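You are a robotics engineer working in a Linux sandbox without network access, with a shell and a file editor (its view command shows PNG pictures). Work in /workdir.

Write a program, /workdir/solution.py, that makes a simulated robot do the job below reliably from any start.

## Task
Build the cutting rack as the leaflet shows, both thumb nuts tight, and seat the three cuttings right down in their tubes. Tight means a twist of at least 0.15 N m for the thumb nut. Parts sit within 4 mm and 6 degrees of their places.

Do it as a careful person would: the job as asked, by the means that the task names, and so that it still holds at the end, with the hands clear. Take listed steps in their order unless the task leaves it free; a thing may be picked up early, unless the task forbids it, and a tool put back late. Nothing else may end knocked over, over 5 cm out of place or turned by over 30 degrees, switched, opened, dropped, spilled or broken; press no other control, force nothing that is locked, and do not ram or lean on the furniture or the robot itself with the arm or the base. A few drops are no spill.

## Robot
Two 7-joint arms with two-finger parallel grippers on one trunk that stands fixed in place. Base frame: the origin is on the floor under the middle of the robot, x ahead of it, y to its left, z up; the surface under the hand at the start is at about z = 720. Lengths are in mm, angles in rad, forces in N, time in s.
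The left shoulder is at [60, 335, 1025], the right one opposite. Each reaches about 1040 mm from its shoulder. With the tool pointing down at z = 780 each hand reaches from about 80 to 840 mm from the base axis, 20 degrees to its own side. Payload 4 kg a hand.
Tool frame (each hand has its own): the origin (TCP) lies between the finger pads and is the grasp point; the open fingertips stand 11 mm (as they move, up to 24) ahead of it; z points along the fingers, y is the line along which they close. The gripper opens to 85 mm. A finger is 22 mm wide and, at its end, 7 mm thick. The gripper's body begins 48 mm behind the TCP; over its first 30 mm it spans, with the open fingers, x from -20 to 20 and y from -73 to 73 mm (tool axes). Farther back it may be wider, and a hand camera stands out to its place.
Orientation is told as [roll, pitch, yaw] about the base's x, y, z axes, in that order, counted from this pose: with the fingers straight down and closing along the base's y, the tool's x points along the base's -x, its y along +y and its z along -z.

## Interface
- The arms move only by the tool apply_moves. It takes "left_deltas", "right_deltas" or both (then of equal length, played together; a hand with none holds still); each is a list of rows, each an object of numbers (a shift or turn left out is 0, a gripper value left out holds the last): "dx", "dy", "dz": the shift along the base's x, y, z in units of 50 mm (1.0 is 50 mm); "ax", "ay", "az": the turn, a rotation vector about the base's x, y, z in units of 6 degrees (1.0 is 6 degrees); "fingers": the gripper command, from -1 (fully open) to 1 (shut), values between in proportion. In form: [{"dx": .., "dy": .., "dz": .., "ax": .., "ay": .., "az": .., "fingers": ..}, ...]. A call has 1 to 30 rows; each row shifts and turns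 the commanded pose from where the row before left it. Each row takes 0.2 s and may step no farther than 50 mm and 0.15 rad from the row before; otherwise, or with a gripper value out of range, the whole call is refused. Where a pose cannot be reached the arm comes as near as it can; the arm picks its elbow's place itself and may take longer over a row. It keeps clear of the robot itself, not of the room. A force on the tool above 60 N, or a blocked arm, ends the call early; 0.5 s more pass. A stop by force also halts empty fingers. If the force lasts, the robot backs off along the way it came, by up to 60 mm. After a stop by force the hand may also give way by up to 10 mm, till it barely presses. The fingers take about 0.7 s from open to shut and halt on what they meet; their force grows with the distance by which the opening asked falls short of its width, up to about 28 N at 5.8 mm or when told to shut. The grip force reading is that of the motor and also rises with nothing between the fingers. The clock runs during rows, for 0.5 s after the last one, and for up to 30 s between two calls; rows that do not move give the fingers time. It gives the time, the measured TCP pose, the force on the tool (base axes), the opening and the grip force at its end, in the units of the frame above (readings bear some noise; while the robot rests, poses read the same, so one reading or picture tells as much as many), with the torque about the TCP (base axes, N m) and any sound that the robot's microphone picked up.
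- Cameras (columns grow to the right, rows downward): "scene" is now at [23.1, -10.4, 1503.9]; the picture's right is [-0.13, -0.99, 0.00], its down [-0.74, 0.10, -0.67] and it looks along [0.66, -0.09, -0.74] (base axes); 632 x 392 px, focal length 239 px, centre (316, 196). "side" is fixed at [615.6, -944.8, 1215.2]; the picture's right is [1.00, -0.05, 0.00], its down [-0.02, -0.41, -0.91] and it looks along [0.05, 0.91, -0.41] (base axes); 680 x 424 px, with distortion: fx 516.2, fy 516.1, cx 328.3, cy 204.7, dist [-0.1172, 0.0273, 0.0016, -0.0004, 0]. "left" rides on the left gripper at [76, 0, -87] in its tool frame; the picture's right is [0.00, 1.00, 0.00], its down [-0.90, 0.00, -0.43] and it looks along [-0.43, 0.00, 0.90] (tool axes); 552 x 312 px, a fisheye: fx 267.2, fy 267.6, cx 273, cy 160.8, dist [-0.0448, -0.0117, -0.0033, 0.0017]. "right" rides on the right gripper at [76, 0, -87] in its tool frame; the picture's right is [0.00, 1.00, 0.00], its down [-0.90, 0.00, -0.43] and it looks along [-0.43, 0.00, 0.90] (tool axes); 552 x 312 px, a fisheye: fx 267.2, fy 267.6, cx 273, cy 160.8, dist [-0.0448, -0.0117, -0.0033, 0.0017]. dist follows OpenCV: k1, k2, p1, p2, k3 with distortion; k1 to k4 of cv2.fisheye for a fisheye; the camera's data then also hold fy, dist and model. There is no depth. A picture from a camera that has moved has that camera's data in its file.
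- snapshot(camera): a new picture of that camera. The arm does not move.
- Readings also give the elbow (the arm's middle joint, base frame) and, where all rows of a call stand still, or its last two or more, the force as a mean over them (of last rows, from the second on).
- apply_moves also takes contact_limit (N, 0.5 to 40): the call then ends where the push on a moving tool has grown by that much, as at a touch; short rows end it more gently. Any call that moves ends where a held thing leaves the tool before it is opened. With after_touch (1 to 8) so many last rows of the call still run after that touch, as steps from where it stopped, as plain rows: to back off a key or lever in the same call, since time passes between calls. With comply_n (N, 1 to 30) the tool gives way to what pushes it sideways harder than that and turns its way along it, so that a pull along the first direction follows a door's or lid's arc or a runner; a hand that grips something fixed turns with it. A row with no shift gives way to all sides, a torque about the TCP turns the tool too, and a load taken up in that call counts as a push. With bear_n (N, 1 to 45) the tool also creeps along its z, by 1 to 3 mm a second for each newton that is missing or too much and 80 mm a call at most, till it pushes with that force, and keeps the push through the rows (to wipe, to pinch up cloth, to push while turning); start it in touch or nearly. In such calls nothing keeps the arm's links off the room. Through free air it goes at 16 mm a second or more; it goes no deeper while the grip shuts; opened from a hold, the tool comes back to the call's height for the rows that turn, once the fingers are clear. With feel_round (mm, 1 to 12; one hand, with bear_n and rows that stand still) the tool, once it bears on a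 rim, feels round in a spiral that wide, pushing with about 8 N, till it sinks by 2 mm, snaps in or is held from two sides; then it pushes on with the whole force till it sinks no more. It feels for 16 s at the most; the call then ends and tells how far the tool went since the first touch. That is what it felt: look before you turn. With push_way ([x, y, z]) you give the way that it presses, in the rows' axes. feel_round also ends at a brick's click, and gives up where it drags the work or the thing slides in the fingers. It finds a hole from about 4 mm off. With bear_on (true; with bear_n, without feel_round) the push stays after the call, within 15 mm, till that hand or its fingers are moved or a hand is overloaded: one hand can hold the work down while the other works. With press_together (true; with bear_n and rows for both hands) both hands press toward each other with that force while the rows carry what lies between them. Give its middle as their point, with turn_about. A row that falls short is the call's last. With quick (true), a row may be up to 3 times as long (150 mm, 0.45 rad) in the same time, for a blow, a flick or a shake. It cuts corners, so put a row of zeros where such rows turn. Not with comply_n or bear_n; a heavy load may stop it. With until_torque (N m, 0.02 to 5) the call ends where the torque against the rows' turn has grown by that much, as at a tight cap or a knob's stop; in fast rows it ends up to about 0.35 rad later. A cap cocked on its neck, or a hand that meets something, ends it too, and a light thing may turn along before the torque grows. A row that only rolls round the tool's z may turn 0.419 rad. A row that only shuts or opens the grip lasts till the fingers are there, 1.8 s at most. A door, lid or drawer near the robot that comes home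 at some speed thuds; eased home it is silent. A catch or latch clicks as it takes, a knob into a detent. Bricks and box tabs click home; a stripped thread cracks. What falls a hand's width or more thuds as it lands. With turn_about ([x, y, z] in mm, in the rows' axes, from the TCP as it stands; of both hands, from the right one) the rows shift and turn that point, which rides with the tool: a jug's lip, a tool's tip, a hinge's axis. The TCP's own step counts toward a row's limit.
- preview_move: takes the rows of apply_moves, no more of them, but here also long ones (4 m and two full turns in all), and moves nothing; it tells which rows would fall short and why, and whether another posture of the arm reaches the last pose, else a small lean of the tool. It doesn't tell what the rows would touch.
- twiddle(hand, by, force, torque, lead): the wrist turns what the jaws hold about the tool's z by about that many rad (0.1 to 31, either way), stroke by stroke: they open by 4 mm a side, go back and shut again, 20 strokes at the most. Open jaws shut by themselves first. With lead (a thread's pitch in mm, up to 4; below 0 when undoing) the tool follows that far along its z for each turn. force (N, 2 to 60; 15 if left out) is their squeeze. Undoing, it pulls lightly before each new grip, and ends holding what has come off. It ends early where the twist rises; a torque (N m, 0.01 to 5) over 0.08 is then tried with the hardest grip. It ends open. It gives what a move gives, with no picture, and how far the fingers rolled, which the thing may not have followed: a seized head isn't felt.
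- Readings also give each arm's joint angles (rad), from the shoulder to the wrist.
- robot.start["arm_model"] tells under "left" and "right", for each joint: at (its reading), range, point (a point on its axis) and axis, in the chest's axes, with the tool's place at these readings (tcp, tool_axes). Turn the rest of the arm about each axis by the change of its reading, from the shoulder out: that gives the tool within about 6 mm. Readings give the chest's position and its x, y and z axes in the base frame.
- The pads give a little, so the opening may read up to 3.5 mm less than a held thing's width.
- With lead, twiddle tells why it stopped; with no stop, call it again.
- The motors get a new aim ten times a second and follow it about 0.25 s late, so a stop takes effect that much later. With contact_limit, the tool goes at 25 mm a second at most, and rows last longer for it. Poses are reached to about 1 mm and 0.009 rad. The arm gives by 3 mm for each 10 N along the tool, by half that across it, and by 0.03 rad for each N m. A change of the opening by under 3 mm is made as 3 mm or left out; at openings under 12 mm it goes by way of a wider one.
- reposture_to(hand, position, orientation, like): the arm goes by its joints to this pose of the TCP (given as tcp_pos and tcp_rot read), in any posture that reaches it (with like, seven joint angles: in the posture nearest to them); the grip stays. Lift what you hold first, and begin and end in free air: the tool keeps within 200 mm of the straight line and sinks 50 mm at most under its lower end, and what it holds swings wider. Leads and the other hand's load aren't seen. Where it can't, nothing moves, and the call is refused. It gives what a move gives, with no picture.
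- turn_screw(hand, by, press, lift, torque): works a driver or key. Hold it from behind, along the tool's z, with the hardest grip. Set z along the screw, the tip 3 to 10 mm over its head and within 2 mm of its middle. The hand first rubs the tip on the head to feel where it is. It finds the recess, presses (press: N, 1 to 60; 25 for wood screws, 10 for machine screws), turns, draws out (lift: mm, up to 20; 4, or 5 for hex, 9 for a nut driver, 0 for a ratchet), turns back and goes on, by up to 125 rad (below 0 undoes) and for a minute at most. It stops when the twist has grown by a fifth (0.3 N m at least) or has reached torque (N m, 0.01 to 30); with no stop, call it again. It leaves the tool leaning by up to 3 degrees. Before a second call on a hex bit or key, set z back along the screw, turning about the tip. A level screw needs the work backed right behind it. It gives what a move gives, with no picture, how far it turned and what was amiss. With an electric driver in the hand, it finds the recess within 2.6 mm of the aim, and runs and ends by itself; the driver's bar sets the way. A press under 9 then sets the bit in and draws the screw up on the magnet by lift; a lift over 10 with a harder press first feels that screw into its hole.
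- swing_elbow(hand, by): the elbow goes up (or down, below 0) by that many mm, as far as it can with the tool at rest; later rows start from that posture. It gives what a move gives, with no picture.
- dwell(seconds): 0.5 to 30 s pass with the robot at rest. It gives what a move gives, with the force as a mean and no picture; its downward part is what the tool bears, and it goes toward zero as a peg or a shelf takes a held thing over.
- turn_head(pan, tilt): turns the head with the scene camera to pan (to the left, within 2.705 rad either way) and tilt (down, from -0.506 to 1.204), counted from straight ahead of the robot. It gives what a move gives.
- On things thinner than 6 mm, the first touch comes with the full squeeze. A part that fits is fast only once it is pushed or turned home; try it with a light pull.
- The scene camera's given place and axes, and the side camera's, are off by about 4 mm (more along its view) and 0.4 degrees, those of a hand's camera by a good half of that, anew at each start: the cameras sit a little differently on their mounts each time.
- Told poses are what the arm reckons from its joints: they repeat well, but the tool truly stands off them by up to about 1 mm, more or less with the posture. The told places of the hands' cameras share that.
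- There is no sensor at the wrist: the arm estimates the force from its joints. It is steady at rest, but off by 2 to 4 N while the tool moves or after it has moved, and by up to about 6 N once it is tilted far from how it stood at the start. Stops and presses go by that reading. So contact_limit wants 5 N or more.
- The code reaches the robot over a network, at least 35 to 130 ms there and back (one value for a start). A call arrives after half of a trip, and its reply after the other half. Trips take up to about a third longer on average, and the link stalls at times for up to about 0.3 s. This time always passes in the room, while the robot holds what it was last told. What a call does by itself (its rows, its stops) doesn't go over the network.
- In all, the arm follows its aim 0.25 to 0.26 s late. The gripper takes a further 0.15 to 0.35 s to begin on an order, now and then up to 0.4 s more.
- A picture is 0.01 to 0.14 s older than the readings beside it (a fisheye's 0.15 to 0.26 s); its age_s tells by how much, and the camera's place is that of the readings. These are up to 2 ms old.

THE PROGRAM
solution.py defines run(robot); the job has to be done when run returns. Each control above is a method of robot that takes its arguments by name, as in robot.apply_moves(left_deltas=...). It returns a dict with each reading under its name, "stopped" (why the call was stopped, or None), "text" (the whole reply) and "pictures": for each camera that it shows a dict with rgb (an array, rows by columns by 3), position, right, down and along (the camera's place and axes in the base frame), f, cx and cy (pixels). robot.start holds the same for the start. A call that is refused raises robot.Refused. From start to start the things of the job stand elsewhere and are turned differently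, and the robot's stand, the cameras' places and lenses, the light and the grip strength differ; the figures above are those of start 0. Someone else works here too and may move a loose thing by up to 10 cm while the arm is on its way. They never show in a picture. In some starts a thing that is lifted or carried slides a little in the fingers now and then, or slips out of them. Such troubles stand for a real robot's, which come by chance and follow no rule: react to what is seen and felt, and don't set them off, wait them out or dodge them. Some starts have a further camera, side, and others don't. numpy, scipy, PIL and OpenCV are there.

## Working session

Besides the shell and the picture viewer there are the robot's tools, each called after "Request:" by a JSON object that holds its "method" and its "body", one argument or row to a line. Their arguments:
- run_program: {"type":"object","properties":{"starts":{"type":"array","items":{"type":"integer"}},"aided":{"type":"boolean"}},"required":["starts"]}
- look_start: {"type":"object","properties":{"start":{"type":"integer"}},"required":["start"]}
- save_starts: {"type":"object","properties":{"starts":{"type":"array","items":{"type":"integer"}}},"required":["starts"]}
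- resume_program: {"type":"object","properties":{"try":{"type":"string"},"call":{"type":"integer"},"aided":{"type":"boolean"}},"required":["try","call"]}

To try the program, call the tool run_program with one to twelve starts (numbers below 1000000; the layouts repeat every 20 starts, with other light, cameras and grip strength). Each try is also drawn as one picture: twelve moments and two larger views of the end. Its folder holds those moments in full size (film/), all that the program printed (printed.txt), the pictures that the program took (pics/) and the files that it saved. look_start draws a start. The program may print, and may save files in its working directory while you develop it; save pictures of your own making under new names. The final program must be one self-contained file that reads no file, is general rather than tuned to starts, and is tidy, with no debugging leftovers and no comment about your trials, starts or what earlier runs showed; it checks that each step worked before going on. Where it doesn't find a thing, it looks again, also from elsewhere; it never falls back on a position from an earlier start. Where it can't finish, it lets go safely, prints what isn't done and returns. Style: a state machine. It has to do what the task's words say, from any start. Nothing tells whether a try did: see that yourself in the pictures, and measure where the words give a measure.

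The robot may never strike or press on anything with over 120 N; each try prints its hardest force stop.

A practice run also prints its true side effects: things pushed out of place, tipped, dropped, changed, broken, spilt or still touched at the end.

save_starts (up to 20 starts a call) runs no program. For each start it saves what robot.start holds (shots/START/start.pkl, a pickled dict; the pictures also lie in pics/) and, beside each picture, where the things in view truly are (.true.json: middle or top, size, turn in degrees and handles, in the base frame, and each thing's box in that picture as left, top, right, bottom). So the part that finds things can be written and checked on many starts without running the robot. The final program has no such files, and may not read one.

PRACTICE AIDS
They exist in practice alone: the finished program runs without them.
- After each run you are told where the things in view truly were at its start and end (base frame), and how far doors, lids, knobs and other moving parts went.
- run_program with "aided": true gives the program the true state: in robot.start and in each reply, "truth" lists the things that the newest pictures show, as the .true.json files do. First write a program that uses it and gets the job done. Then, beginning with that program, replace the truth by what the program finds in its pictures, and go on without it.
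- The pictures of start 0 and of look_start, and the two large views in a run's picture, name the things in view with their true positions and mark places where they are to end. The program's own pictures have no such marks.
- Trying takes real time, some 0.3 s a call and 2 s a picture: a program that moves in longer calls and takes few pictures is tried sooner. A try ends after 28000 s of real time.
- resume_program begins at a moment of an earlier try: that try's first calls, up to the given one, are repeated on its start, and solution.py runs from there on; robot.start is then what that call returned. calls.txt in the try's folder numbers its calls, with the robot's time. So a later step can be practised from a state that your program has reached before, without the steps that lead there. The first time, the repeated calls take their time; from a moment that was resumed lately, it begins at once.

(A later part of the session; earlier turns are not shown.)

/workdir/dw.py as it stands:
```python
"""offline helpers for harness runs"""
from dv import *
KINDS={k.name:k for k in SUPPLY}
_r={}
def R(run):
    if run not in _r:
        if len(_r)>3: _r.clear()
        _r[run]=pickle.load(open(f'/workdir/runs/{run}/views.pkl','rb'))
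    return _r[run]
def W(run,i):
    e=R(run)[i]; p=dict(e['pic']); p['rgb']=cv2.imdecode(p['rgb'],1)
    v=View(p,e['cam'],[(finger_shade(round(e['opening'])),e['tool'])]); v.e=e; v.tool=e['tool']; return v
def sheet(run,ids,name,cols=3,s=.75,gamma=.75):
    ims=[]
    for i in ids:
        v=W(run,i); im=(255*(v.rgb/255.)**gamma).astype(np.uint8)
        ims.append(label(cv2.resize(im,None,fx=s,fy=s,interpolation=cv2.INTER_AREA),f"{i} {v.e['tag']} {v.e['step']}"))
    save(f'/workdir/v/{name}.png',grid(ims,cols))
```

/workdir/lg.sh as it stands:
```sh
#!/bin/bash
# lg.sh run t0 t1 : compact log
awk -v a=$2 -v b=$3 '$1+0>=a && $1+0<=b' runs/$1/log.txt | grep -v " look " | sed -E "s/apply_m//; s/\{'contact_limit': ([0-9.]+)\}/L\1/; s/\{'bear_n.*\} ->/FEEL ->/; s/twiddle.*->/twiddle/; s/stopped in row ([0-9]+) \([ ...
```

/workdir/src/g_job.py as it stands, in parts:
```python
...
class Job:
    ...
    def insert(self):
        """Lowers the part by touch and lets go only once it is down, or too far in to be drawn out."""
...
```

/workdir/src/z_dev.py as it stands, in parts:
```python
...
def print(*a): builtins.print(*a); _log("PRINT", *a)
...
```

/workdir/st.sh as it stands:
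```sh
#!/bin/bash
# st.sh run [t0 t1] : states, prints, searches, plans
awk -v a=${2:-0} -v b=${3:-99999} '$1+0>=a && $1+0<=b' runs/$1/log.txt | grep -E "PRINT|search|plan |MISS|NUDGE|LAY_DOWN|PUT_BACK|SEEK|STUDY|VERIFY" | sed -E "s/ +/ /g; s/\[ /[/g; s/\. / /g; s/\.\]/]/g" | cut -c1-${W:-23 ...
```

View /workdir/runs/028_start0/film.png

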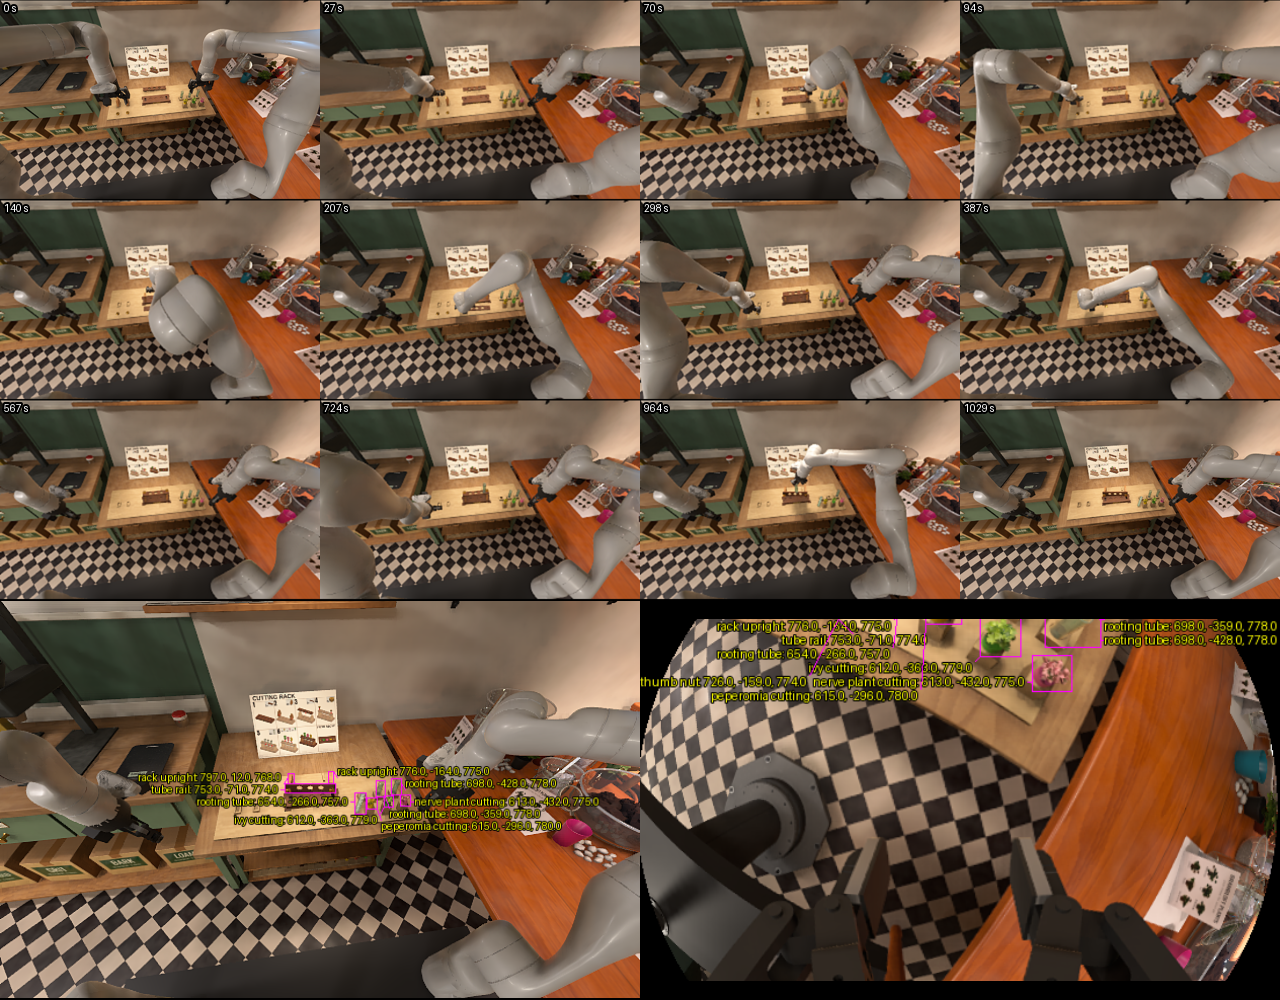

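```bash
cd /workdir; ./st.sh 028_start0 754 900; W=200 ./lg.sh 028_start0 800 870
```

```text
 754.7 search tube 3 12.9s 0.34 [711 -140 867] t2; 0.16 [718 -191 825] t24; 0.13 [740 -150 854] t50; 0.07 [763 -140 780] t14 TRUE [711.0, -141.0, 866.0] err [0.2 1.2 0.8] yaw -79.0 tilt 0
 754.7 PRINT left tube: a closer look does not show the part
 754.7 SEEK left tube
 782.5 search tube 3 15.8s 0.40 [711 -139 867] t2; 0.17 [729 -186 839] t52; 0.11 [717 -422 766] t42; 0.09 [768 -320 764] t51 TRUE [711.0, -141.0, 866.0] err [0.4 1.8 0.8] yaw -79.0 tilt 0
 782.5 STUDY left tube
 810.5 search tube 3 7.5s 0.17 [716 -152 866] t18; 0.15 [734 -132 829] t69; 0.01 [742 -198 778] t26 TRUE [821.0, -66.0, 744.0] err [-105.3 -85.5 121.8] yaw -64.0 tilt 90
 810.5 PRINT left tube: a closer look does not show the part
 810.5 SEEK left tube
 837.6 search tube 3 17.4s 0.33 [830 -82 747] t89; 0.32 [699 -414 781] t15; 0.25 [700 -348 776] t20; 0.21 [701 -348 832] t82 TRUE [829.0, -83.0, 744.0] err [1.2 0.6 2.8] yaw 116.0 tilt 90
 837.6 STUDY left tube
 868.9 search tube 3 15.8s 0.37 [828 -84 745] t90 TRUE [829.0, -83.0, 744.0] err [-0.5 -0.9 0.5] yaw 116.0 tilt 90
 868.9 plan right 0.66 [842.9 -76.1 760.9] [39 16 -91] [621.5 -75.5 760.4] [1 -42 -91] w 24 goal [619.7 -13 744.1] ruled out [13, 11]
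 801.9 l 14 -> [429.9 380.1 999.9] f[30 0 -95] y2.60 j7 0.7 w85.2 F [-0.5, -1.3, -0.3] 
 805.7 r 16 -> [699.3 -275.8 903. ] f[57 0 -82] y-3.14 j7 2.0 w85.2 F [0.2, -2.0, 1.3] 
 808.1 r 8 -> [628.8 -185.7 889.6] f[89 0 -45] y3.14 j7 1.2 w85.2 F [0.3, -1.1, 0.1] 
 810.5 r 8 -> [699.2 -95.6 904.8] f[56 0 -83] y-3.14 j7 1.8 w85.2 F [0.8, -3.4, 1.9] heard: thud
 810.5 search tube 3 7.5s 0.17 [716 -152 866] t18; 0.15 [734 -132 829] t69; 0.01 [742 -198 778] t26 TRUE [821.0, -66.0, 744.0] err [-105.3 -85.5 121.8] yaw -64.0 tilt 90
 810.5 SEEK left tube
 822.0 r 16 -> [677.7 -405.3 940.6] f[48 0 -88] y3.14 j7 2.3 w85.2 F [1.1, -1.5, 0.2] 
 825.2 r 12 -> [679.5 -184.7 941.8] f[48 -1 -88] y3.14 j7 1.9 w85.2 F [0.7, -2.7, 1.3] 
 828.4 r 12 -> [680. 34.8 941.7] f[48 0 -88] y-3.14 j7 1.9 w85.2 F [0.4, -2.4, 0.6] 
 833.8 r 23 -> [429.9 -379.2 999.5] f[29 0 -96] y-2.60 j7 2.5 w85.2 F [0.8, -1.7, 0.8] 
 837.6 l 16 -> [681. 225.8 941.2] f[48 0 -88] y-3.14 j7 -0.7 w85.2 F [-1.7, -0.7, -0.4] 
 837.6 search tube 3 17.4s 0.33 [830 -82 747] t89; 0.32 [699 -414 781] t15; 0.25 [700 -348 776] t20; 0.21 [701 -348 832] t82 TRUE [829.0, -83.0, 744.0] err [1.2 0.6 2.8] yaw 116.0 tilt 90
 837.6 STUDY left tube
 859.0 l 16 -> [429.6 381.3 1000.1] f[29 0 -96] y2.60 j7 0.7 w85.2 F [-0.5, -1.0, -1.2] 
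 864.1 r 22 -> [799.8 -172.1 811.6] f[56 0 -83] y-3.14 j7 2.0 w85.2 F [0.7, -1.9, 1.3] 
 866.5 r 8 -> [730.5 -82.5 850. ] f[89 0 -46] y3.14 j7 1.3 w85.2 F [0.0, -2.1, 1.2] 
 868.9 r 8 -> [800.6 7.1 818.7] f[57 0 -82] y-3.14 j7 2.0 w85.2 F [-0.1, -2.4, 1.9] 
 868.9 search tube 3 15.8s 0.37 [828 -84 745] t90 TRUE [829.0, -83.0, 744.0] err [-0.5 -0.9 0.5] yaw 116.0 tilt 90
 868.9 PLAN_MOVE left tube
 868.9 plan right 0.66 [842.9 -76.1 760.9] [39. 16. -91.] [621.5 -75.5 760.4] [1. -42. -91.] w 24 goal [619.7 -13. 744.1] ruled out [13, 11]
 868.9 APPROACH left tube
```

```bash
cd /workdir; tail -1 runs/028_start1/log.txt; ./st.sh 028_start1 30 1400 | grep -v "SEEK\|STUDY"
```

```text
1352.3 real 2020 cpu 464
 54.8 search tube 1 1.8s 0.44 [698 -423 779] t1; 0.36 [698 -291 778] t2; 0.33 [698 -357 778] t1; 0.24 [699 -338 778] t1 TRUE [698.0, -428.0, 778.0] err [-0.4 4.6 1.1] yaw -90.0 tilt 0
 60.7 plan right 0.17 [697.1 160.4 796 ] [56 0 -83] [711.8 -164.3 801.6] [56 -0 -83] w 14 goal [718.5 -164.3 752.8] ruled out [0, 0]
 75.9 PRINT right upright: dropped by the harness
 89.2 MISS [-0.8 0.9 -3.2] [0.1 -0 -0.1]
 89.2 VERIFY right upright
 89.2 plan left 0.10 [698.3 235.5 796.9] [47 -0 -88] [713.2 15.7 802.2] [48 -0 -88] w 14 goal [718.9 15.7 752.8] ruled out [0, 0]
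 126.0 VERIFY left upright
 126.0 plan right 1.85 [845 -103.9 764.9] [20 39 -90] [715.2 -103.9 831 ] [20 39 -90] w 42.5 goal [718.7 -74.3 810.8] ruled out [0, 0]
 148.8 PRINT rail: dropped by the harness
 166.9 search rail 4 22.1s 0.64 [805 -77 749] t2; 0.22 [741 -72 757] t1; 0.18 [725 -98 773] t91; 0.15 [709 -65 814] t15 TRUE [805.0, -78.0, 747.0] err [0 0.7 2.3] yaw -104.0 tilt 179
 201.9 MISS [-37.8 -50.5 39.7] [0.2 -15.7 0.1]
 201.9 PRINT rail: the arm fell short
 201.9 plan right 0.55 [802.7 -82.3 761 ] [18 38 -91] [717.3 -79.3 827.7] [10 39 -92] w 42.5 goal [718.7 -74.3 810.8] ruled out [1, 0]
 225.7 MISS [-0.5 -0.1 -3.1] [0 -0.1 -0 ]
 225.7 VERIFY rail
 225.7 plan right 0.45 [602.5 157 760.9] [33 19 -92] [711 -166.3 855.2] [38 10 -92] w 24 goal [718.5 -164.3 826.8] ruled out [9, 0]
 225.7 NUDGE right thumb nut
 248.9 MISS [-1.4 1.5 -2.4] [0.1 0.3 0.1]
 248.9 PRINT right thumb nut: there is no room to take hold of the part
 265.4 search thumb nut 4 15.3s 0.58 [623 123 741] t1; 0.08 [837 -49 743] t46; 0.07 [744 -167 829] t28; 0.05 [837 -85 743] t51 TRUE [622.0, 122.0, 739.0] err [0.7 0.7 1.9] yaw -90.0 tilt 0
 292.6 search thumb nut 4 9.1s 0.59 [623 122 739] t3 TRUE [622.0, 122.0, 739.0] err [0.7 0.2 0.4] yaw -90.0 tilt 0
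 292.6 plan right 0.51 [617.7 121.5 761.1] [26 3 -97] [712.8 -165.8 855.9] [29 8 -96] w 24 goal [718.5 -164.3 826.8] ruled out [9, 0]
 351.7 MISS [-1.7 1.3 -7.4] [0.1 0.6 -0 ]
 352.6 VERIFY right thumb nut
 352.6 plan left 0.43 [606.4 237.8 759.3] [12 -7 -99] [716.6 17 854 ] [13 -8 -99] w 24 goal [718.9 15.7 826.8] ruled out [9, 0]
 362.9 PRINT left thumb nut: the part is not where it was seen
 379.1 search thumb nut 4 17.1s 0.26 [788 -109 745] t117; 0.09 [743 8 828] t28; 0.07 [840 -44 740] t180; 0.07 [835 -83 742] t53 TRUE [717.0, -166.0, 833.0] err [70.9 56.8 -88 ] yaw -71.0 tilt 0
 379.1 PRINT left thumb nut: the part is not in sight
 413.3 search thumb nut 4 21.8s 0.16 [723 19 836] t0; 0.07 [730 60 743] t46; 0.07 [844 -51 743] t46; 0.04 [804 -158 743] t46 TRUE [717.0, -166.0, 833.0] err [5.6 185.4 2.9] yaw -71.0 tilt 0
 413.3 PRINT left thumb nut: the part is not in sight
 451.7 search thumb nut 4 23.1s 0.26 [823 -49 743] t46; 0.21 [826 -80 743] t45; 0.08 [739 34 824] t16; 0.06 [713 20 834] t0 TRUE [717.0, -166.0, 833.0] err [106 116.6 -90.3] yaw -71.0 tilt 0
 451.7 PRINT left thumb nut: the part is not in sight
 487.4 search thumb nut 4 18.1s 0.18 [789 -101 745] t121; 0.08 [841 -42 740] t180; 0.07 [789 -162 743] t46; 0.07 [743 16 830] t30 TRUE [717.0, -166.0, 833.0] err [71.9 64.6 -88 ] yaw -71.0 tilt 0
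 487.4 PRINT left thumb nut: the part is not in sight
 516.2 MISS [-7.8 -9.7 1.6] [-0.6 0.5 1.1]
 517.0 MISS [-7.5 -9.3 1.8] [-0.6 0.5 1.1]
 517.0 PRINT left thumb nut: the arm fell short
 527.4 MISS [0.6 -13.5 -0.3] [0 -0.1 0 ]
 528.1 MISS [-1.4 -7.3 -0.1] [0.5 -0.6 1 ]
 528.1 PRINT left thumb nut: the arm fell short
 538.6 MISS [-0.6 -12.7 -0.7] [0.1 -0.2 0.3]
 539.4 MISS [-2.9 -6.6 -0.4] [0 -0.5 1.2]
 539.4 PRINT left thumb nut: the arm fell short
 539.4 PRINT HARNESS SKIPS left thumb nut
 539.4 plan right 0.05 [690.6 -290.8 833.4] [46 9 -88] [712.2 -32.1 848.8] [42 24 -88] w 24 goal [718.8 -28.3 747.8] ruled out [12, 0]
 555.6 PRINT left tube: dropped by the harness
 571.5 search tube 3 15.5s 0.25 [722 -34 867] t19; 0.17 [702 -406 777] t23; 0.16 [720 -33 793] t24; 0.12 [756 -38 801] t24 TRUE [716.0, -51.0, 866.0] err [6.3 16.5 1 ] yaw -76.0 tilt 0
 602.6 search tube 3 15.2s 0.29 [729 -51 866] t18; 0.18 [707 -51 865] t19; 0.12 [782 -54 774] t32 TRUE [716.0, -51.0, 866.0] err [13.1 0 0.4] yaw -76.0 tilt 0
 602.6 PRINT left tube: a closer look does not show the part
 637.7 search tube 3 17.3s 0.28 [698 -414 780] t12; 0.23 [699 -352 777] t20; 0.22 [698 -355 834] t89; 0.21 [727 -35 794] t30 TRUE [698.0, -428.0, 778.0] err [0.4 13.7 2.5] yaw -90.0 tilt 0
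 637.7 PRINT left tube: the part is not in sight
 673.4 search tube 3 19.5s 0.59 [717 -51 867] t2; 0.23 [695 -356 777] t20; 0.15 [838 44 765] t51; 0.15 [713 -434 766] t50 TRUE [716.0, -51.0, 866.0] err [0.8 0.2 1 ] yaw -76.0 tilt 0
 702.6 search tube 3 14.6s 0.38 [716 -48 866] t3; 0.13 [755 -50 803] t35; 0.01 [674 -51 780] t22 TRUE [716.0, -51.0, 866.0] err [0.3 2.6 0.2] yaw -76.0 tilt 0
 702.6 PRINT left tube: a closer look does not show the part
 732.5 search tube 3 15.2s 0.27 [723 -35 867] t19; 0.19 [697 -356 777] t20; 0.12 [749 -45 801] t17; 0.12 [708 -414 771] t46 TRUE [716.0, -51.0, 866.0] err [6.6 16.2 1 ] yaw -76.0 tilt 0
 732.5 PRINT left tube: the part is not in sight
 764.9 search tube 3 16.2s 0.26 [700 -431 776] t19; 0.24 [699 -352 777] t20; 0.23 [699 -354 831] t83; 0.22 [723 -34 792] t31 TRUE [698.0, -428.0, 778.0] err [1.6 -2.8 -2.4] yaw -90.0 tilt 0
 764.9 PRINT left tube: the part is not in sight
 798.9 search tube 3 18.3s 0.52 [717 -50 866] t1; 0.24 [696 -357 777] t20; 0.15 [841 48 765] t51; 0.14 [682 -418 824] t88 TRUE [716.0, -51.0, 866.0] err [1.3 1 -0.1] yaw -76.0 tilt 0
 828.6 MISS [7.8 -10.4 2 ] [0.2 3.2 0.1]
 829.3 MISS [7.6 -10.2 2.1] [0.1 3.1 0.1]
 829.3 PRINT left tube: the arm fell short
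 829.3 plan left 0.04 [710.5 -47 920.8] [41 -25 -88] [712.2 -24.5 848.8] [41 -24 -88] w 24 goal [718.8 -28.3 747.8] ruled out [13, 0]
 859.6 VERIFY left tube
 859.6 plan right 0.06 [690.7 -358.4 833 ] [47 -2 -88] [712.1 -78.1 848.8] [42 24 -88] w 24 goal [718.7 -74.3 747.8] ruled out [13, 0]
 881.4 PRINT middle tube: dropped by the harness
 898.6 search tube 3 13.5s 0.24 [718 -74 793] t1; 0.20 [699 -426 776] t20; 0.15 [684 370 765] t13; 0.12 [675 350 764] t20 TRUE [717.0, -75.0, 793.0] err [1.3 0.7 0.3] yaw -57.0 tilt 0
 898.6 PRINT middle tube: the part is not in sight
 933.4 search tube 3 15.8s 0.33 [717 -74 793] t0; 0.26 [699 -411 785] t9; 0.12 [696 -368 779] t1; 0.06 [695 -501 732] t90 TRUE [717.0, -75.0, 793.0] err [0.3 0.8 0.2] yaw -57.0 tilt 0
 933.4 PRINT middle tube: the part is not in sight
 969.1 search tube 3 17.2s 0.33 [718 -73 793] t2; 0.25 [695 -422 775] t21; 0.19 [691 -52 853] t53; 0.11 [710 -409 766] t55 TRUE [717.0, -75.0, 793.0] err [0.7 1.9 0.1] yaw -57.0 tilt 0
 969.1 PRINT middle tube: the part is not in sight
 999.3 search tube 3 13.2s 0.21 [699 -421 777] t20; 0.18 [717 -74 793] t0; 0.13 [685 343 764] t20; 0.13 [677 366 753] t50 TRUE [698.0, -428.0, 778.0] err [0.8 6.7 -1.5] yaw -90.0 tilt 0
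 999.3 PRINT middle tube: the part is not in sight
1029.7 search tube 3 15.5s 0.38 [717 -75 794] t0; 0.25 [697 -411 785] t8; 0.12 [697 -367 778] t1; 0.07 [691 -504 730] t90 TRUE [717.0, -75.0, 793.0] err [0.1 -0 0.5] yaw -57.0 tilt 0
1029.7 PRINT middle tube: the part is not in sight
1063.3 search tube 3 16.9s 0.37 [718 -76 793] t1; 0.28 [694 -415 781] t14; 0.19 [691 -52 853] t52; 0.15 [793 -105 753] t74 TRUE [717.0, -75.0, 793.0] err [0.7 -0.6 0.2] yaw -57.0 tilt 0
1063.3 PRINT middle tube: the part is not in sight
1093.8 search tube 3 13.3s 0.21 [698 -422 777] t20; 0.18 [685 373 758] t31; 0.18 [718 -75 793] t1; 0.06 [714 -413 764] t55 TRUE [698.0, -428.0, 778.0] err [0.1 6.5 -0.8] yaw -90.0 tilt 0
1093.8 PRINT middle tube: the part is not in sight
1093.8 PRINT HARNESS SKIPS middle tube
1093.8 plan right 0.07 [690.8 -427.6 832.1] [49 -2 -87] [711.9 -124.1 848.8] [42 24 -88] w 24 goal [718.6 -120.3 747.8] ruled out [13, 0]
1126.7 PRINT right tube: dropped by the harness
1141.9 search tube 3 13.8s 0.30 [717 -143 852] t48; 0.16 [762 -158 759] t60; 0.13 [679 360 742] t68; 0.11 [743 -178 826] t58 TRUE [719.0, -146.0, 849.0] err [-2.2 2.6 3 ] yaw -34.0 tilt 44
1169.5 search tube 3 14.8s 0.36 [717 -145 850] t46; 0.09 [698 -136 863] t21; 0.08 [713 -181 833] t90; 0.04 [747 -183 795] t11 TRUE [719.0, -146.0, 849.0] err [-1.7 1.3 1.5] yaw -34.0 tilt 44
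1169.5 plan right 0.54 [713.5 -178.4 892.6] [44 28 -85] [708.3 -120.3 847 ] [64 -0 -76] w 24 goal [718.6 -120.3 747.8] ruled out [13, 0]
1209.7 VERIFY right tube
1209.7 plan right 1.70 [596.9 -366.7 794.4] [96 25 -13] [703.9 -36.9 854.9] [86 49 -12] w 25 goal [718.8 -28.3 839.8] ruled out [13, 0]
1236.4 MISS [-0.6 -0.4 -3.9] [0 0.4 -0 ]
1236.4 VERIFY green cutting
1236.4 plan right 1.16 [596.7 -289.3 794.9] [96 -26 -12] [702 -124.7 854.9] [96 25 -12] w 25 goal [718.6 -120.3 839.8] ruled out [13, 2]
1251.8 PRINT yellow cutting: dropped by the harness
1267.4 search yellow cutting 3 14.3s 0.50 [750 -284 745] t78; 0.10 [715 -21 850] t52; 0.03 [734 -3 833] t69; 0.03 [719 -121 841] t0 TRUE [749.0, -286.0, 742.0] err [0.8 2.2 3.1] yaw 51.0 tilt 80
1295.0 search yellow cutting 3 14.5s 0.42 [750 -285 744] t79; 0.14 [724 -294 764] t52 TRUE [749.0, -286.0, 742.0] err [1.2 0.8 2.4] yaw 51.0 tilt 80
1295.0 plan right 3.09 [744 -276 763.8] [-10 -7 -99] [701.5 -120.3 855.8] [99 -0 -17] w 25 goal [718.6 -120.3 839.8] ruled out [13, 2]
1337.7 MISS [-0.4 -0.5 -5.5] [-0.4 0.6 0.1]
1337.7 VERIFY yellow cutting
1352.3 PRINT The rack is built, both nuts are tight and the cuttings are seated.
```

```bash
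cd /workdir; ls runs/028_start1 | head; grep -c preview runs/028_start1/calls.txt; grep preview runs/028_start1/calls.txt | head -5 | cut -c1-300; W=190 ./lg.sh 028_start1 186 250; W=190 ./lg.sh 028_start1 352 364;  W=190 ./lg.sh 028_start1 500 540
```

```text
calls.txt
film
film.png
log.txt
pics
printed.txt
solution.py
views.pkl
38
23 60.9 s preview_move
24 60.9 s preview_move
45 89.5 s preview_move
46 89.5 s preview_move
63 126.6 s preview_move
 192.5 l 14 -> [429.9 380.1 1000.2] f[29 0 -96] y2.60 j7 0.8 w85.2 F [0.1, 0.2, -0.7] 
 197.6 r 21 -> [775.4 -167.1 813.8] f[57 0 -82] y-3.14 j7 -1.3 w85.2 F [1.6, 0.3, -0.2] 
 200.3 r 9 -> [705. -76.9 799.7] f[89 0 -45] y3.14 j7 -2.1 w85.2 F [4.2, 1.6, 0.3] 
 201.9 r 8 -> [737.2 -37.8 854. ] f[77 0 -64] y-3.14 j7 -1.5 w85.2 F [-1.4, -0.1, -0.5] right hand out of reach, approached as far as the arm can: row 4 (row 4: joint 1 at its end (1 is at t
 201.9 MISS [-37.8 -50.5 39.7] [0.2 -15.7 0.1]
 201.9 PRINT rail: the arm fell short
 201.9 PLAN_MOVE rail
 201.9 plan right 0.55 [802.7 -82.3 761. ] [18. 38. -91.] [717.3 -79.3 827.7] [10. 39. -92.] w 42.5 goal [718.7 -74.3 810.8] ruled out [1, 0]
 201.9 APPROACH rail
 203.5 r 1 -> [737.1 -38. 853.9] f[77 0 -64] y-3.14 j7 -1.5 w52.0 F [-1.4, -0.1, -0.5] 
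 207.9 r 19 -> [793.8 -98.8 801.4] f[18 38 -91] y-1.79 j7 0.8 w52.0 F [1.2, -1.3, 1.4] 
 207.9 fit rail 0.82 [804.8 -78. 742.6] moved [-0.2 -0.8 -1.7] [-0.6 -0.5 0.1] tilt 1.2 TRUE [805.0, -78.0, 747.0] err [-0.2 -0.1 0.6] yaw -104.0 tilt 179
 207.9 fit rail 0.82 [804.8 -78. 742.5] moved [-0.1 -0.8 -1.7] [-0.6 -0.6 0.1] tilt 1.1 TRUE [805.0, -78.0, 747.0] err [-0.2 -0.1 0.5] yaw -104.0 tilt 179
 207.9 PICK rail
 208.9 r 2 -> [796.7 -97. 791.4] f[18 38 -90] y-1.79 j7 0.8 w52.0 F [0.4, -0.8, 0.6] 
 212.1 r 13 L7.0 -> [802.4 -82.6 758.6] f[17 38 -91] y-1.79 j7 0.8 w52.0 F [2.9, 0.9, -0.4] 
 213.9 r 1 -> [802.8 -82.3 759. ] f[18 38 -91] y-1.79 j7 0.8 w42.8 F [1.2, 0.6, 0.0] 
 213.9 ALIGN rail
 217.2 r 13 -> [621.7 -79.4 867.9] f[10 39 -92] y-1.55 j7 0.5 w42.8 F [2.4, -0.7, 0.6] 
 217.2 fit rail 0.82 [623. -75.3 851.5] moved [0. -0.9 0.4] [-0.1 0.1 0.2] tilt 0.4 TRUE [623.0, -75.0, 856.0] err [0. -0.3 0.5] yaw -90.0 tilt 179
 217.2 fit rail 0.82 [623. -75.3 851.5] moved [0. -0.9 0.4] [-0.1 0. 0.2] tilt 0.4 TRUE [623.0, -75.0, 856.0] err [0. -0.3 0.5] yaw -90.0 tilt 179
 217.2 fit rack 0.81 [715.8 -75.6 752.1] moved [-2.9 -1.3 -0.7] [-0. 0.1 0.3] tilt 0.1 
 217.2 fit upright 0.00 [716.1 -165.6 752.1] moved [0. 0. 0.] [0. 0. 0.] tilt 0.1 TRUE [717.0, -165.0, 783.0] err [-0.8 -0.6 0.6] yaw -90.0 tilt 0
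 217.2 fit upright 0.85 [715.6 14.5 752.1] moved [0.2 0.1 0. ] [0. 0. 0.1] tilt 0.1 TRUE [717.0, 14.0, 783.0] err [-1.3 0.5 0.6] yaw -90.0 tilt 0
 219.3 r 7 -> [714.8 -79.8 857.5] f[10 39 -91] y-1.55 j7 0.8 w42.8 F [1.9, -1.0, 1.3] 
 219.3 INSERT rail
 222.4 r 13 L15.0 -> [715. -80. 826.7] f[9 39 -92] y-1.55 j7 0.8 w42.8 F [3.0, 0.2, 4.4] 
 222.4 fit rail 0.81 [716.3 -75.9 810.2] moved [0.1 -0. -0.1] [0.2 -0.6 -0.1] tilt 0.1 TRUE [716.0, -76.0, 815.0] err [0.3 0.1 0.2] yaw -90.0 tilt 180
 222.4 fit rail 0.81 [716.3 -75.9 810.2] moved [0.1 -0. -0.1] [0.2 -0.7 -0.1] tilt 0.3 TRUE [716.0, -76.0, 815.0] err [0.3 0.1 0.2] yaw -90.0 tilt 180
 224.3 r 1 -> [714.9 -80. 826.7] f[9 39 -92] y-1.55 j7 0.8 w71.6 F [3.6, 0.6, 0.0] 
 225.7 r 4 -> [710.2 -97.6 864.9] f[10 39 -92] y-1.55 j7 0.8 w71.6 F [1.1, -0.5, -0.9] 
 225.7 MISS [-0.5 -0.1 -3.1] [0. -0.1 -0. ]
 225.7 VERIFY rail
 225.7 fit rack 0.76 [716.4 -76.5 752.6] moved [-2.3 -2.2 -0.2] [0. -0. 0.2] tilt 0.1 
 225.7 fit rail 0.70 [716. -76.1 810. ] moved [-0.4 0.4 -0.6] [-0.1 -0.3 0.1] tilt 0.4 TRUE [716.0, -76.0, 815.0] err [-0.1 -0.1 -0. ] yaw -90.0 tilt 180
 225.7 fit rail 0.70 [716. -76.1 810. ] moved [-0.4 0.4 -0.6] [-0.1 -0.4 0.1] tilt 0.4 TRUE [716.0, -76.0, 815.0] err [-0.1 -0.1 -0. ] yaw -90.0 tilt 180
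 225.7 fit rail 0.70 [716. -76.1 810. ] moved [-0.3 -0.2 -0.2] [-0. -0.2 -0.1] tilt 0.3 TRUE [716.0, -76.0, 815.0] err [-0.1 -0.1 -0. ] yaw -90.0 tilt 180
 225.7 fit rail 0.70 [716. -76.1 810. ] moved [-0.3 -0.2 -0.2] [-0. -0.3 -0.1] tilt 0.5 TRUE [716.0, -76.0, 815.0] err [-0.1 -0.1 -0. ] yaw -90.0 tilt 180
 225.7 PLAN_MOVE right thumb nut
 225.7 plan right 0.45 [602.5 157. 760.9] [33. 19. -92.] [711. -166.3 855.2] [38. 10. -92.] w 24 goal [718.5 -164.3 826.8] ruled out [9, 0]
 225.7 NUDGE right thumb nut
 236.4 r 20 -> [430. -379.4 999.4] f[30 0 -95] y-2.60 j7 -0.5 w71.6 F [3.8, 0.6, -1.9] 
 238.3 l 1 -> [429.8 380.1 1000.4] f[29 0 -96] y2.60 j7 0.8 w0.0 F [0.4, -0.1, -0.2] 
 242.3 l 17 -> [604.7 166. 800.8] f[20 -19 -96] y2.36 j7 0.5 w0.0 F [0.3, 2.1, -0.5] 
 245.2 l 13 L7.0 -> [604.3 166. 773.1] f[20 -20 -96] y2.36 j7 0.5 w0.0 F [-0.3, 1.7, 0.1] STOP12: the force on the tool changed by as much as was asked; the commanded pose now lies on the ro
 247.6 l 9 FEEL -> [613.9 130.1 771.7] f[20 -20 -96] y2.35 j7 0.5 w0.0 F [1.5, 0.9, 4.3] 
 248.9 l 4 -> [612.5 131.6 809.3] f[20 -20 -96] y2.35 j7 0.5 w0.0 F [-0.3, 0.3, -0.2] 
 248.9 MISS [-1.4 1.5 -2.4] [0.1 0.3 0.1]
 248.9 PRINT right thumb nut: there is no room to take hold of the part
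 248.9 SEEK right thumb nut
 352.6 r 2 -> [697.9 -168.7 897.5] f[29 6 -96] y-2.88 j7 0.2 w51.6 F [1.8, -0.6, 0.2] 
 352.6 VERIFY right thumb nut
 352.6 fit rack 0.67 [717.2 -74.8 751.9] moved [-1.4 -0.4 -0.9] [0.2 -0.4 0.4] tilt 0.4 
 352.6 fit thumb nut 0.72 [717.3 -165. 824.7] moved [0.1 -0. -1. ] [0.4 -0.5 0. ] tilt 1.1 TRUE [717.0, -166.0, 833.0] err [0.2 0.9 -0.8] yaw -71.0 tilt 0
 352.6 fit thumb nut 0.79 [717.2 -164.5 820.9] moved [-0.1 0.5 -4.8] [3.8 -2.5 0.1] tilt 4.9 TRUE [717.0, -166.0, 833.0] err [-0.2 1. -4.7] yaw -71.0 tilt 0
 352.6 fit thumb nut 0.72 [717.4 -165.1 824.6] moved [0.5 -1. -1. ] [0.4 -0.5 0. ] tilt 1.5 TRUE [717.0, -166.0, 833.0] err [0.2 0.9 -0.9] yaw -71.0 tilt 0
 352.6 fit thumb nut 0.80 [717.2 -164.5 820.9] moved [0.3 -0.4 -4.6] [4. -2. 0.1] tilt 5.0 TRUE [717.0, -166.0, 833.0] err [-0.2 1. -4.7] yaw -71.0 tilt 0
 352.6 PLAN_MOVE left thumb nut
 352.6 plan left 0.43 [606.4 237.8 759.3] [12. -7. -99.] [716.6 17. 854. ] [13. -8. -99.] w 24 goal [718.9 15.7 826.8] ruled out [9, 0]
 352.6 APPROACH left thumb nut
 358.0 r 18 -> [429.8 -379.8 999.8] f[30 0 -95] y-2.61 j7 0.8 w51.6 F [2.4, 0.1, -1.5] 
 359.3 l 1 -> [430.1 380.1 999.2] f[30 0 -96] y2.60 j7 0.7 w52.4 F [-0.1, 1.3, -0.4] 
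 362.9 l 15 -> [600.5 241.2 803.2] f[13 -7 -99] y2.62 j7 -0.0 w52.4 F [-0.3, 1.1, 0.1] 
 362.9 fit thumb nut 0.03 [608.7 237.2 732.1] moved [0.2 0.7 -0. ] [-0. -0. 0.] tilt 0.3 TRUE [620.0, 165.0, 743.0] err [-11.2 72.2 -3.4] yaw -75.0 tilt 48
 362.9 fit thumb nut 0.15 [590.8 229.1 735.8] moved [-17.7 -7.5 3.7] [0.3 -2.8 -0.2] tilt 2.5 TRUE [620.0, 165.0, 743.0] err [-29.5 64. 0.3] yaw -75.0 tilt 48
 362.9 PRINT left thumb nut: the part is not where it was seen
 362.9 SEEK left thumb nut
 507.4 l 8 -> [679.7 225.5 942.5] f[48 0 -88] y-3.14 j7 -0.6 w85.2 F [-0.1, 0.1, 0.0] 
 511.0 l 15 -> [429.8 380.8 1000.5] f[30 0 -96] y2.60 j7 0.7 w85.2 F [0.0, -0.4, 0.5] 
 516.2 r 23 -> [671.1 26.1 944.4] f[47 0 -88] y-3.12 j7 -3.1 w85.2 F [0.5, 1.2, 0.8] right hand out of reach, approached as far as the arm can: row 21 (row 21: joint 7 at its end (1 is at th
 516.2 MISS [-7.8 -9.7 1.6] [-0.6 0.5 1.1]
 517.0 r 2 -> [671.4 26.5 944.6] f[47 0 -88] y-3.12 j7 -3.1 w85.2 F [1.3, 2.7, 0.0] right hand out of reach, approached as far as the arm can: row 1 (row 1: joint 7 at its end (1 is at the s
 517.0 MISS [-7.5 -9.3 1.8] [-0.6 0.5 1.1]
 517.0 PRINT left thumb nut: the arm fell short
 517.0 SEEK left thumb nut
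 521.7 r 21 -> [678.5 -404. 943.2] f[48 0 -88] y3.14 j7 -2.0 w85.2 F [1.4, 1.3, -1.1] 
 524.7 r 12 -> [677.9 -183.8 942.8] f[48 0 -88] y3.14 j7 -2.5 w85.2 F [0.9, -0.1, -0.5] 
 527.4 r 12 -> [679.5 22.3 942.5] f[48 0 -88] y-3.14 j7 -3.1 w85.2 F [1.1, -1.4, 0.0] right hand out of reach, approached as far as the arm can: row 10 (row 10: joint 7 at its end (1 is at t
 527.4 MISS [0.6 -13.5 -0.3] [0. -0.1 0. ]
 528.1 r 2 -> [677.5 28.5 942.7] f[49 2 -87] y-3.13 j7 -3.1 w85.2 F [1.3, 1.5, 0.8] right hand out of reach, approached as far as the arm can: row 1 (row 1: joint 7 at its end (1 is at the s
 528.1 MISS [-1.4 -7.3 -0.1] [0.5 -0.6 1. ]
 528.1 PRINT left thumb nut: the arm fell short
 528.1 SEEK left thumb nut
 532.9 r 21 -> [676.9 -403.2 942.9] f[48 0 -88] y-3.13 j7 -2.0 w85.2 F [0.1, 2.7, -0.7] 
 535.9 r 12 -> [678.5 -184.5 942.6] f[48 0 -88] y3.14 j7 -2.5 w85.2 F [1.7, -0.4, -0.2] 
 538.6 r 12 -> [678.3 23.1 942.1] f[48 0 -88] y-3.14 j7 -3.1 w85.2 F [2.6, -1.5, 0.1] right hand out of reach, approached as far as the arm can: row 10 (row 10: joint 7 at its end (1 is at t
 538.6 MISS [-0.6 -12.7 -0.7] [0.1 -0.2 0.3]
 539.4 r 2 -> [676. 29.2 942.4] f[49 1 -87] y-3.12 j7 -3.1 w85.2 F [0.2, 0.8, 1.0] right hand out of reach, approached as far as the arm can: row 1 (row 1: joint 7 at its end (1 is at the sh
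 539.4 MISS [-2.9 -6.6 -0.4] [0. -0.5 1.2]
 539.4 PRINT left thumb nut: the arm fell short
 539.4 PRINT HARNESS SKIPS left thumb nut
 539.4 PLAN_MOVE left tube
 539.4 plan right 0.05 [690.6 -290.8 833.4] [46. 9. -88.] [712.2 -32.1 848.8] [42. 24. -88.] w 24 goal [718.8 -28.3 747.8] ruled out [12, 0]
 539.4 APPROACH left tube
```

```bash
cd /workdir; cat /tmp/ls.py; python3 /tmp/ls.py 028_start1 | cut -c1-1500 | head -30; W=190 ./lg.sh 028_start0 869 960
```

```text
import sys; sys.path.insert(0,'/workdir')
from nutset import *
for run in sys.argv[1:]:
    r=R(run); print(run,' '.join(f"{i}{e['tag'][:2]}" for i,e in enumerate(r)))
028_start1 0ge 1ge 2su 3su 4su 5su 6su 7su 8su 9re 10ap 11al 12al 13al 14in 15ve 16ap 17al 18in 19ve 20ap 21se 22se 23se 24st 25st 26ap 27al 28in 29ve 30se 31se 32se 33st 34st 35st 36ap 37al 38in 39ve 40ap 41se 42se 43se 44se 45se 46se 47se 48se 49se 50se 51se 52se 53se 54se 55se 56se 57se 58se 59se 60ap 61se 62se 63se 64st 65st 66st 67se 68se 69se 70se 71se 72se 73se 74se 75st 76st 77st 78se 79se 80se 81se 82se 83se 84se 85se 86se 87se 88se 89st 90ap 91al 92in 93ve 94ap 95se 96se 97se 98se 99se 100se 101se 102se 103se 104se 105se 106se 107se 108se 109se 110se 111se 112se 113se 114se 115se 116se 117se 118se 119se 120ap 121se 122se 123se 124st 125st 126st 127ap 128al 129in 130ve 131ap 132al 133in 134ve 135ap 136se 137se 138se 139st 140st 141st 142ap 143al 144in 145ve 146in 147in
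 897.0 r 1 -> [800.5 7.1 818.6] f[57 0 -82] y-3.14 j7 2.0 w52.0 F [-0.4, -2.4, 1.9] 
 899.4 r 9 -> [824.6 -83.4 801.8] f[39 16 -91] y-2.67 j7 2.8 w52.0 F [0.7, -0.3, 0.4] 
 899.4 fit tube 0.64 [787.8 -103.3 746.4] moved [0.6 1. 2.1] [-0.1 0.3 0.2] tilt 90.0 TRUE [829.0, -83.0, 744.0] err [-0. 0.2 2.4] yaw 116.0 tilt 90
 899.4 fit tube 0.67 [787.5 -103.1 753.3] moved [0.3 1.3 9. ] [-0.6 8.4 -0.6] tilt 97.5 TRUE [829.0, -83.0, 744.0] err [-0.4 -0.2 3.3] yaw 116.0 tilt 90
 899.4 PICK left tube
 900.6 r 2 -> [830.2 -80. 794.2] f[39 16 -91] y-2.67 j7 2.8 w52.0 F [0.1, -1.6, 0.9] 
 903.8 r 13 L7.0 -> [843.5 -75.7 763.5] f[39 17 -91] y-2.67 j7 2.9 w52.0 F [-0.3, -2.0, 0.5] 
 905.6 r 1 -> [843.5 -75.7 763.5] f[39 17 -91] y-2.67 j7 2.9 w23.2 F [-0.3, -1.9, 0.5] 
 905.6 LAY_DOWN left tube
 911.4 r 24 -> [621.2 -75.7 785.1] f[1 -42 -91] y1.60 j7 0.6 w23.2 F [-0.1, -3.1, 1.0] 
 914.1 r 12 L7.0 -> [621.7 -76. 763.4] f[1 -42 -91] y1.60 j7 0.6 w23.2 F [0.0, -2.1, 2.4] STOP10: the force on the tool changed by as much as was asked; the commanded pose now lies on the ro
 915.5 r 1 -> [621.7 -76. 763.4] f[1 -42 -91] y1.60 j7 0.6 w51.6 F [0.1, -1.8, 1.6] 
 917.1 r 5 -> [620.7 -56.9 803.9] f[1 -42 -91] y1.60 j7 0.6 w51.6 F [0.8, -2.3, 1.1] 
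 917.1 PLAN_MOVE left tube
 917.1 plan right 1.66 [618.1 -107.4 764.2] [23. 37. -90.] [704.4 -37.7 840.6] [81. 46. -36.] w 24 goal [719.7 -29. 746.8] ruled out [13, 11]
 917.1 APPROACH left tube
 920.7 r 10 -> [607.6 -123.7 805. ] f[23 37 -90] y1.65 j7 0.4 w51.6 F [0.0, -1.6, 0.7] 
 920.7 fit tube 0.46 [619.6 -12.2 748.1] moved [-0.1 1.3 0.9] [0.7 0. -1.3] tilt 90.7 TRUE [620.0, -60.0, 744.0] err [0. 1.8 3.5] yaw 1.0 tilt 90
 920.7 fit tube 0.46 [618.1 -10.5 748.3] moved [-1.6 3. 1.1] [3.5 -3. 0.5] tilt 93.4 TRUE [620.0, -60.0, 744.0] err [0. 3.6 1.6] yaw 1.0 tilt 90
 920.7 PICK left tube
 921.9 r 2 -> [608.7 -119.2 795.3] f[23 37 -90] y1.63 j7 0.4 w51.6 F [1.7, -2.0, 0.6] 
 925.1 r 13 L7.0 -> [615.3 -105.4 763.8] f[24 36 -90] y1.63 j7 0.4 w51.6 F [1.0, -0.9, -0.1] 
 927.0 r 1 -> [615.4 -105.5 764. ] f[24 36 -90] y1.63 j7 0.4 w24.0 F [1.0, -1.1, 0.0] 
 927.0 ALIGN left tube
 932.5 r 24 -> [684.4 -38. 936.5] f[81 47 -36] y-2.62 j7 1.4 w24.0 F [0.5, -1.5, 0.0] 
 932.5 fit tube 0.43 [701.1 -29.2 841.8] moved [1.5 -0.3 -0.9] [-0.7 -0. 0. ] tilt 0.5 TRUE [702.0, -28.0, 891.0] err [-0.9 -0.7 -3.1] yaw 92.0 tilt 180
 932.5 fit tube 0.45 [699.6 -30.2 841.4] moved [0. -1.3 -1.3] [-1.4 1.1 -0.1] tilt 1.7 TRUE [702.0, -28.0, 891.0] err [-1.5 -1.1 -3.6] yaw 92.0 tilt 180
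 932.5 fit rack 0.38 [720.2 -75.6 752.2] moved [0.6 -0.6 0.5] [0. 0.1 0.1] tilt 0.1 
 932.5 PRINT left tube: the part and the rack can't both be made out
 932.5 ALIGN left tube
 934.1 r 4 -> [704.6 -38.6 935.4] f[81 46 -37] y-2.62 j7 1.4 w24.0 F [1.2, -1.6, 0.4] 
 934.1 fit tube 0.44 [720.4 -29.9 840.6] moved [0.5 0.6 -0.9] [-0.2 0.7 -0. ] tilt 0.9 TRUE [723.0, -29.0, 889.0] err [-2. -0.4 -2.4] yaw 92.0 tilt 180
 934.1 fit tube 0.48 [718. -30.8 840.6] moved [-1.9 -0.3 -0.9] [-1.8 4.1 -0.2] tilt 4.7 TRUE [723.0, -29.0, 889.0] err [-1.7 -0.1 -2.5] yaw 92.0 tilt 180
 934.1 fit rack 0.29 [717.8 -74. 751.5] moved [-1.8 1. -0.3] [-0. -0. 0.] tilt 0.1 
 934.1 PRINT left tube: the part and the rack can't both be made out
 934.1 ALIGN left tube
 935.8 r 4 -> [694.1 -37.8 936. ] f[81 47 -36] y-2.62 j7 1.4 w24.0 F [1.1, -2.2, 0.7] 
 935.8 fit tube 0.48 [710.1 -29.9 846.1] moved [0.7 -1.3 3.9] [-0.9 -0.4 0.1] tilt 0.8 TRUE [712.0, -27.0, 890.0] err [-2.3 -2.4 2.1] yaw 92.0 tilt 180
 935.8 fit tube 0.48 [707.2 -30.1 847.3] moved [-2.3 -1.5 5.1] [-0.6 1. 0. ] tilt 1.1 TRUE [712.0, -27.0, 890.0] err [-4. -2.8 3.3] yaw 92.0 tilt 180
 935.8 fit rack 0.26 [719.8 -74.6 751.7] moved [0.2 0.3 -0.1] [-0. -0. -0.] tilt 0.0 
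 935.8 PRINT left tube: the part and the rack can't both be made out
 935.8 PUT_BACK left tube
 935.8 LAY_DOWN left tube
 939.8 r 15 -> [681.5 -290.3 849.1] f[94 -1 -34] y-3.11 j7 1.2 w24.0 F [-0.5, -2.7, 1.5] 
 941.4 r 12 L7.0 -> [682. -289.6 845.3] f[94 -1 -33] y-3.11 j7 1.2 w24.0 F [0.1, -3.3, 2.9] STOP5: the force on the tool changed by as much as was asked; the commanded pose now lies on the r
 942.9 r 1 -> [681.9 -290.9 845.5] f[94 -1 -33] y-3.11 j7 1.2 w52.0 F [0.1, -2.2, 2.5] heard: thud
 944.5 r 5 -> [639.3 -290.8 860.5] f[94 -1 -33] y-3.11 j7 1.1 w52.0 F [0.4, -2.0, 1.5] 
 944.5 PLAN_MOVE left tube
 944.5 plan right 0.05 [692. -291.3 852.8] [49. 10. -87.] [713.1 -32.7 847.7] [42. 24. -88.] w 24 goal [719.7 -29. 746.8] ruled out [13, 11]
 944.5 APPROACH left tube
 947.8 r 10 -> [670.4 -295. 891.5] f[49 9 -87] y-2.86 j7 2.3 w52.0 F [0.6, -1.3, 1.2] 
 947.8 fit tube 0.35 [695.6 -293.8 752.6] moved [-6.9 -1.2 0.5] [0. -0.3 0.1] tilt 2.7 TRUE [654.0, -266.0, 757.0] err [39.9 -26.3 41.6] yaw 58.0 tilt 71
 947.8 fit tube 0.39 [698.6 -294.4 748.9] moved [-3.9 -1.8 -3.1] [-1.2 -2.3 -0.3] tilt 5.1 TRUE [654.0, -266.0, 757.0] err [41.4 -25.9 37.8] yaw 58.0 tilt 71
 947.8 PRINT left tube: the part lies a little differently
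 947.8 PRINT HARNESS SKIPS left tube
 947.8 PLAN_MOVE middle tube
 947.8 plan right 0.06 [691.1 -359.1 833.5] [50. 2. -86.] [712.9 -78.7 847.7] [42. 24. -88.] w 24 goal [719.6 -75. 746.8] ruled out [13, 11]
 947.8 APPROACH middle tube
 950.1 r 6 -> [667.9 -360.2 872.2] f[50 2 -86] y3.13 j7 2.1 w52.0 F [0.5, -1.1, 1.1] 
 950.1 fit tube 0.89 [700.7 -356.9 732.3] moved [-0.8 -0.4 -0.5] [0. -0. -0.] tilt 2.2 TRUE [698.0, -359.0, 778.0] err [1.4 0.9 0.3] yaw -90.0 tilt 0
 950.1 fit tube 0.90 [701.1 -356.9 732.1] moved [-0.4 -0.3 -0.8] [0. -0.3 -0.2] tilt 2.3 TRUE [698.0, -359.0, 778.0] err [1.6 0.9 0.1] yaw -90.0 tilt 0
 950.1 PICK middle tube
 951.3 r 2 -> [672.5 -360.1 863.7] f[50 2 -86] y3.13 j7 2.1 w52.0 F [1.2, -2.6, 1.6] 
 954.5 r 13 L7.0 -> [690.9 -359.1 832.2] f[50 2 -86] y3.13 j7 2.0 w52.0 F [-0.4, -1.9, 0.8] 
 956.3 r 1 -> [690.8 -359.1 832.3] f[50 2 -86] y3.13 j7 2.0 w24.4 F [-0.5, -1.7, 0.9] 
 956.3 ALIGN middle tube
```

```bash
cd /workdir; python3 /tmp/ls.py 028_start0 | cut -c1-1200; cat > /tmp/a.py <<'EOF'
import sys; sys.path.insert(0,'/workdir')
from nutset import *
r=R('028_start0'); last=None
for i,e in enumerate(r):
    t=[t for t in (e['truth'] or []) if 'rail' in t['name']]
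    if t and t[0]['centre']!=last: last=t[0]['centre']; print(i,e['t'],e['tag'],last,t[0]['tilt'])
sheet('028_start1',[36,40,43,47,51,54],'a',cols=3,s=.8)
EOF
python3 /tmp/a.py
```

```text
028_start0 0ge 1ge 2su 3su 4su 5re 6ap 7al 8al 9al 10in 11ve 12ap 13al 14in 15ve 16ap 17se 18se 19se 20st 21st 22st 23ap 24al 25in 26ve 27ap 28al 29in 30ve 31ap 32se 33se 34se 35st 36st 37st 38se 39se 40se 41se 42st 43st 44st 45ap 46ap 47ap 48al 49in 50ve 51ap 52se 53se 54se 55st 56st 57st 58se 59se 60se 61se 62st 63st 64st 65se 66se 67se 68se 69st 70st 71st 72se 73se 74se 75st 76st 77st 78se 79se 80se 81se 82st 83st 84st 85ap 86ap 87al 88al 89al 90ap 91ap 92al 93al 94al 95al 96ap 97al 98al 99al 100ap 101al 102al 103al
0 0.0 get_ready [848.0, -75.0, 749.0] 0
17 136.2 seek [625.0, -71.0, 737.0] 180
24 223.7 align [634.0, -75.0, 856.0] 179
25 229.2 insert [720.0, -76.0, 815.0] 180
26 232.8 verify [719.0, -76.0, 815.0] 180
30 287.1 verify [718.0, -75.0, 815.0] 180
49 557.7 insert [719.0, -75.0, 815.0] 180
86 920.7 approach [753.0, -71.0, 774.0] 96
```

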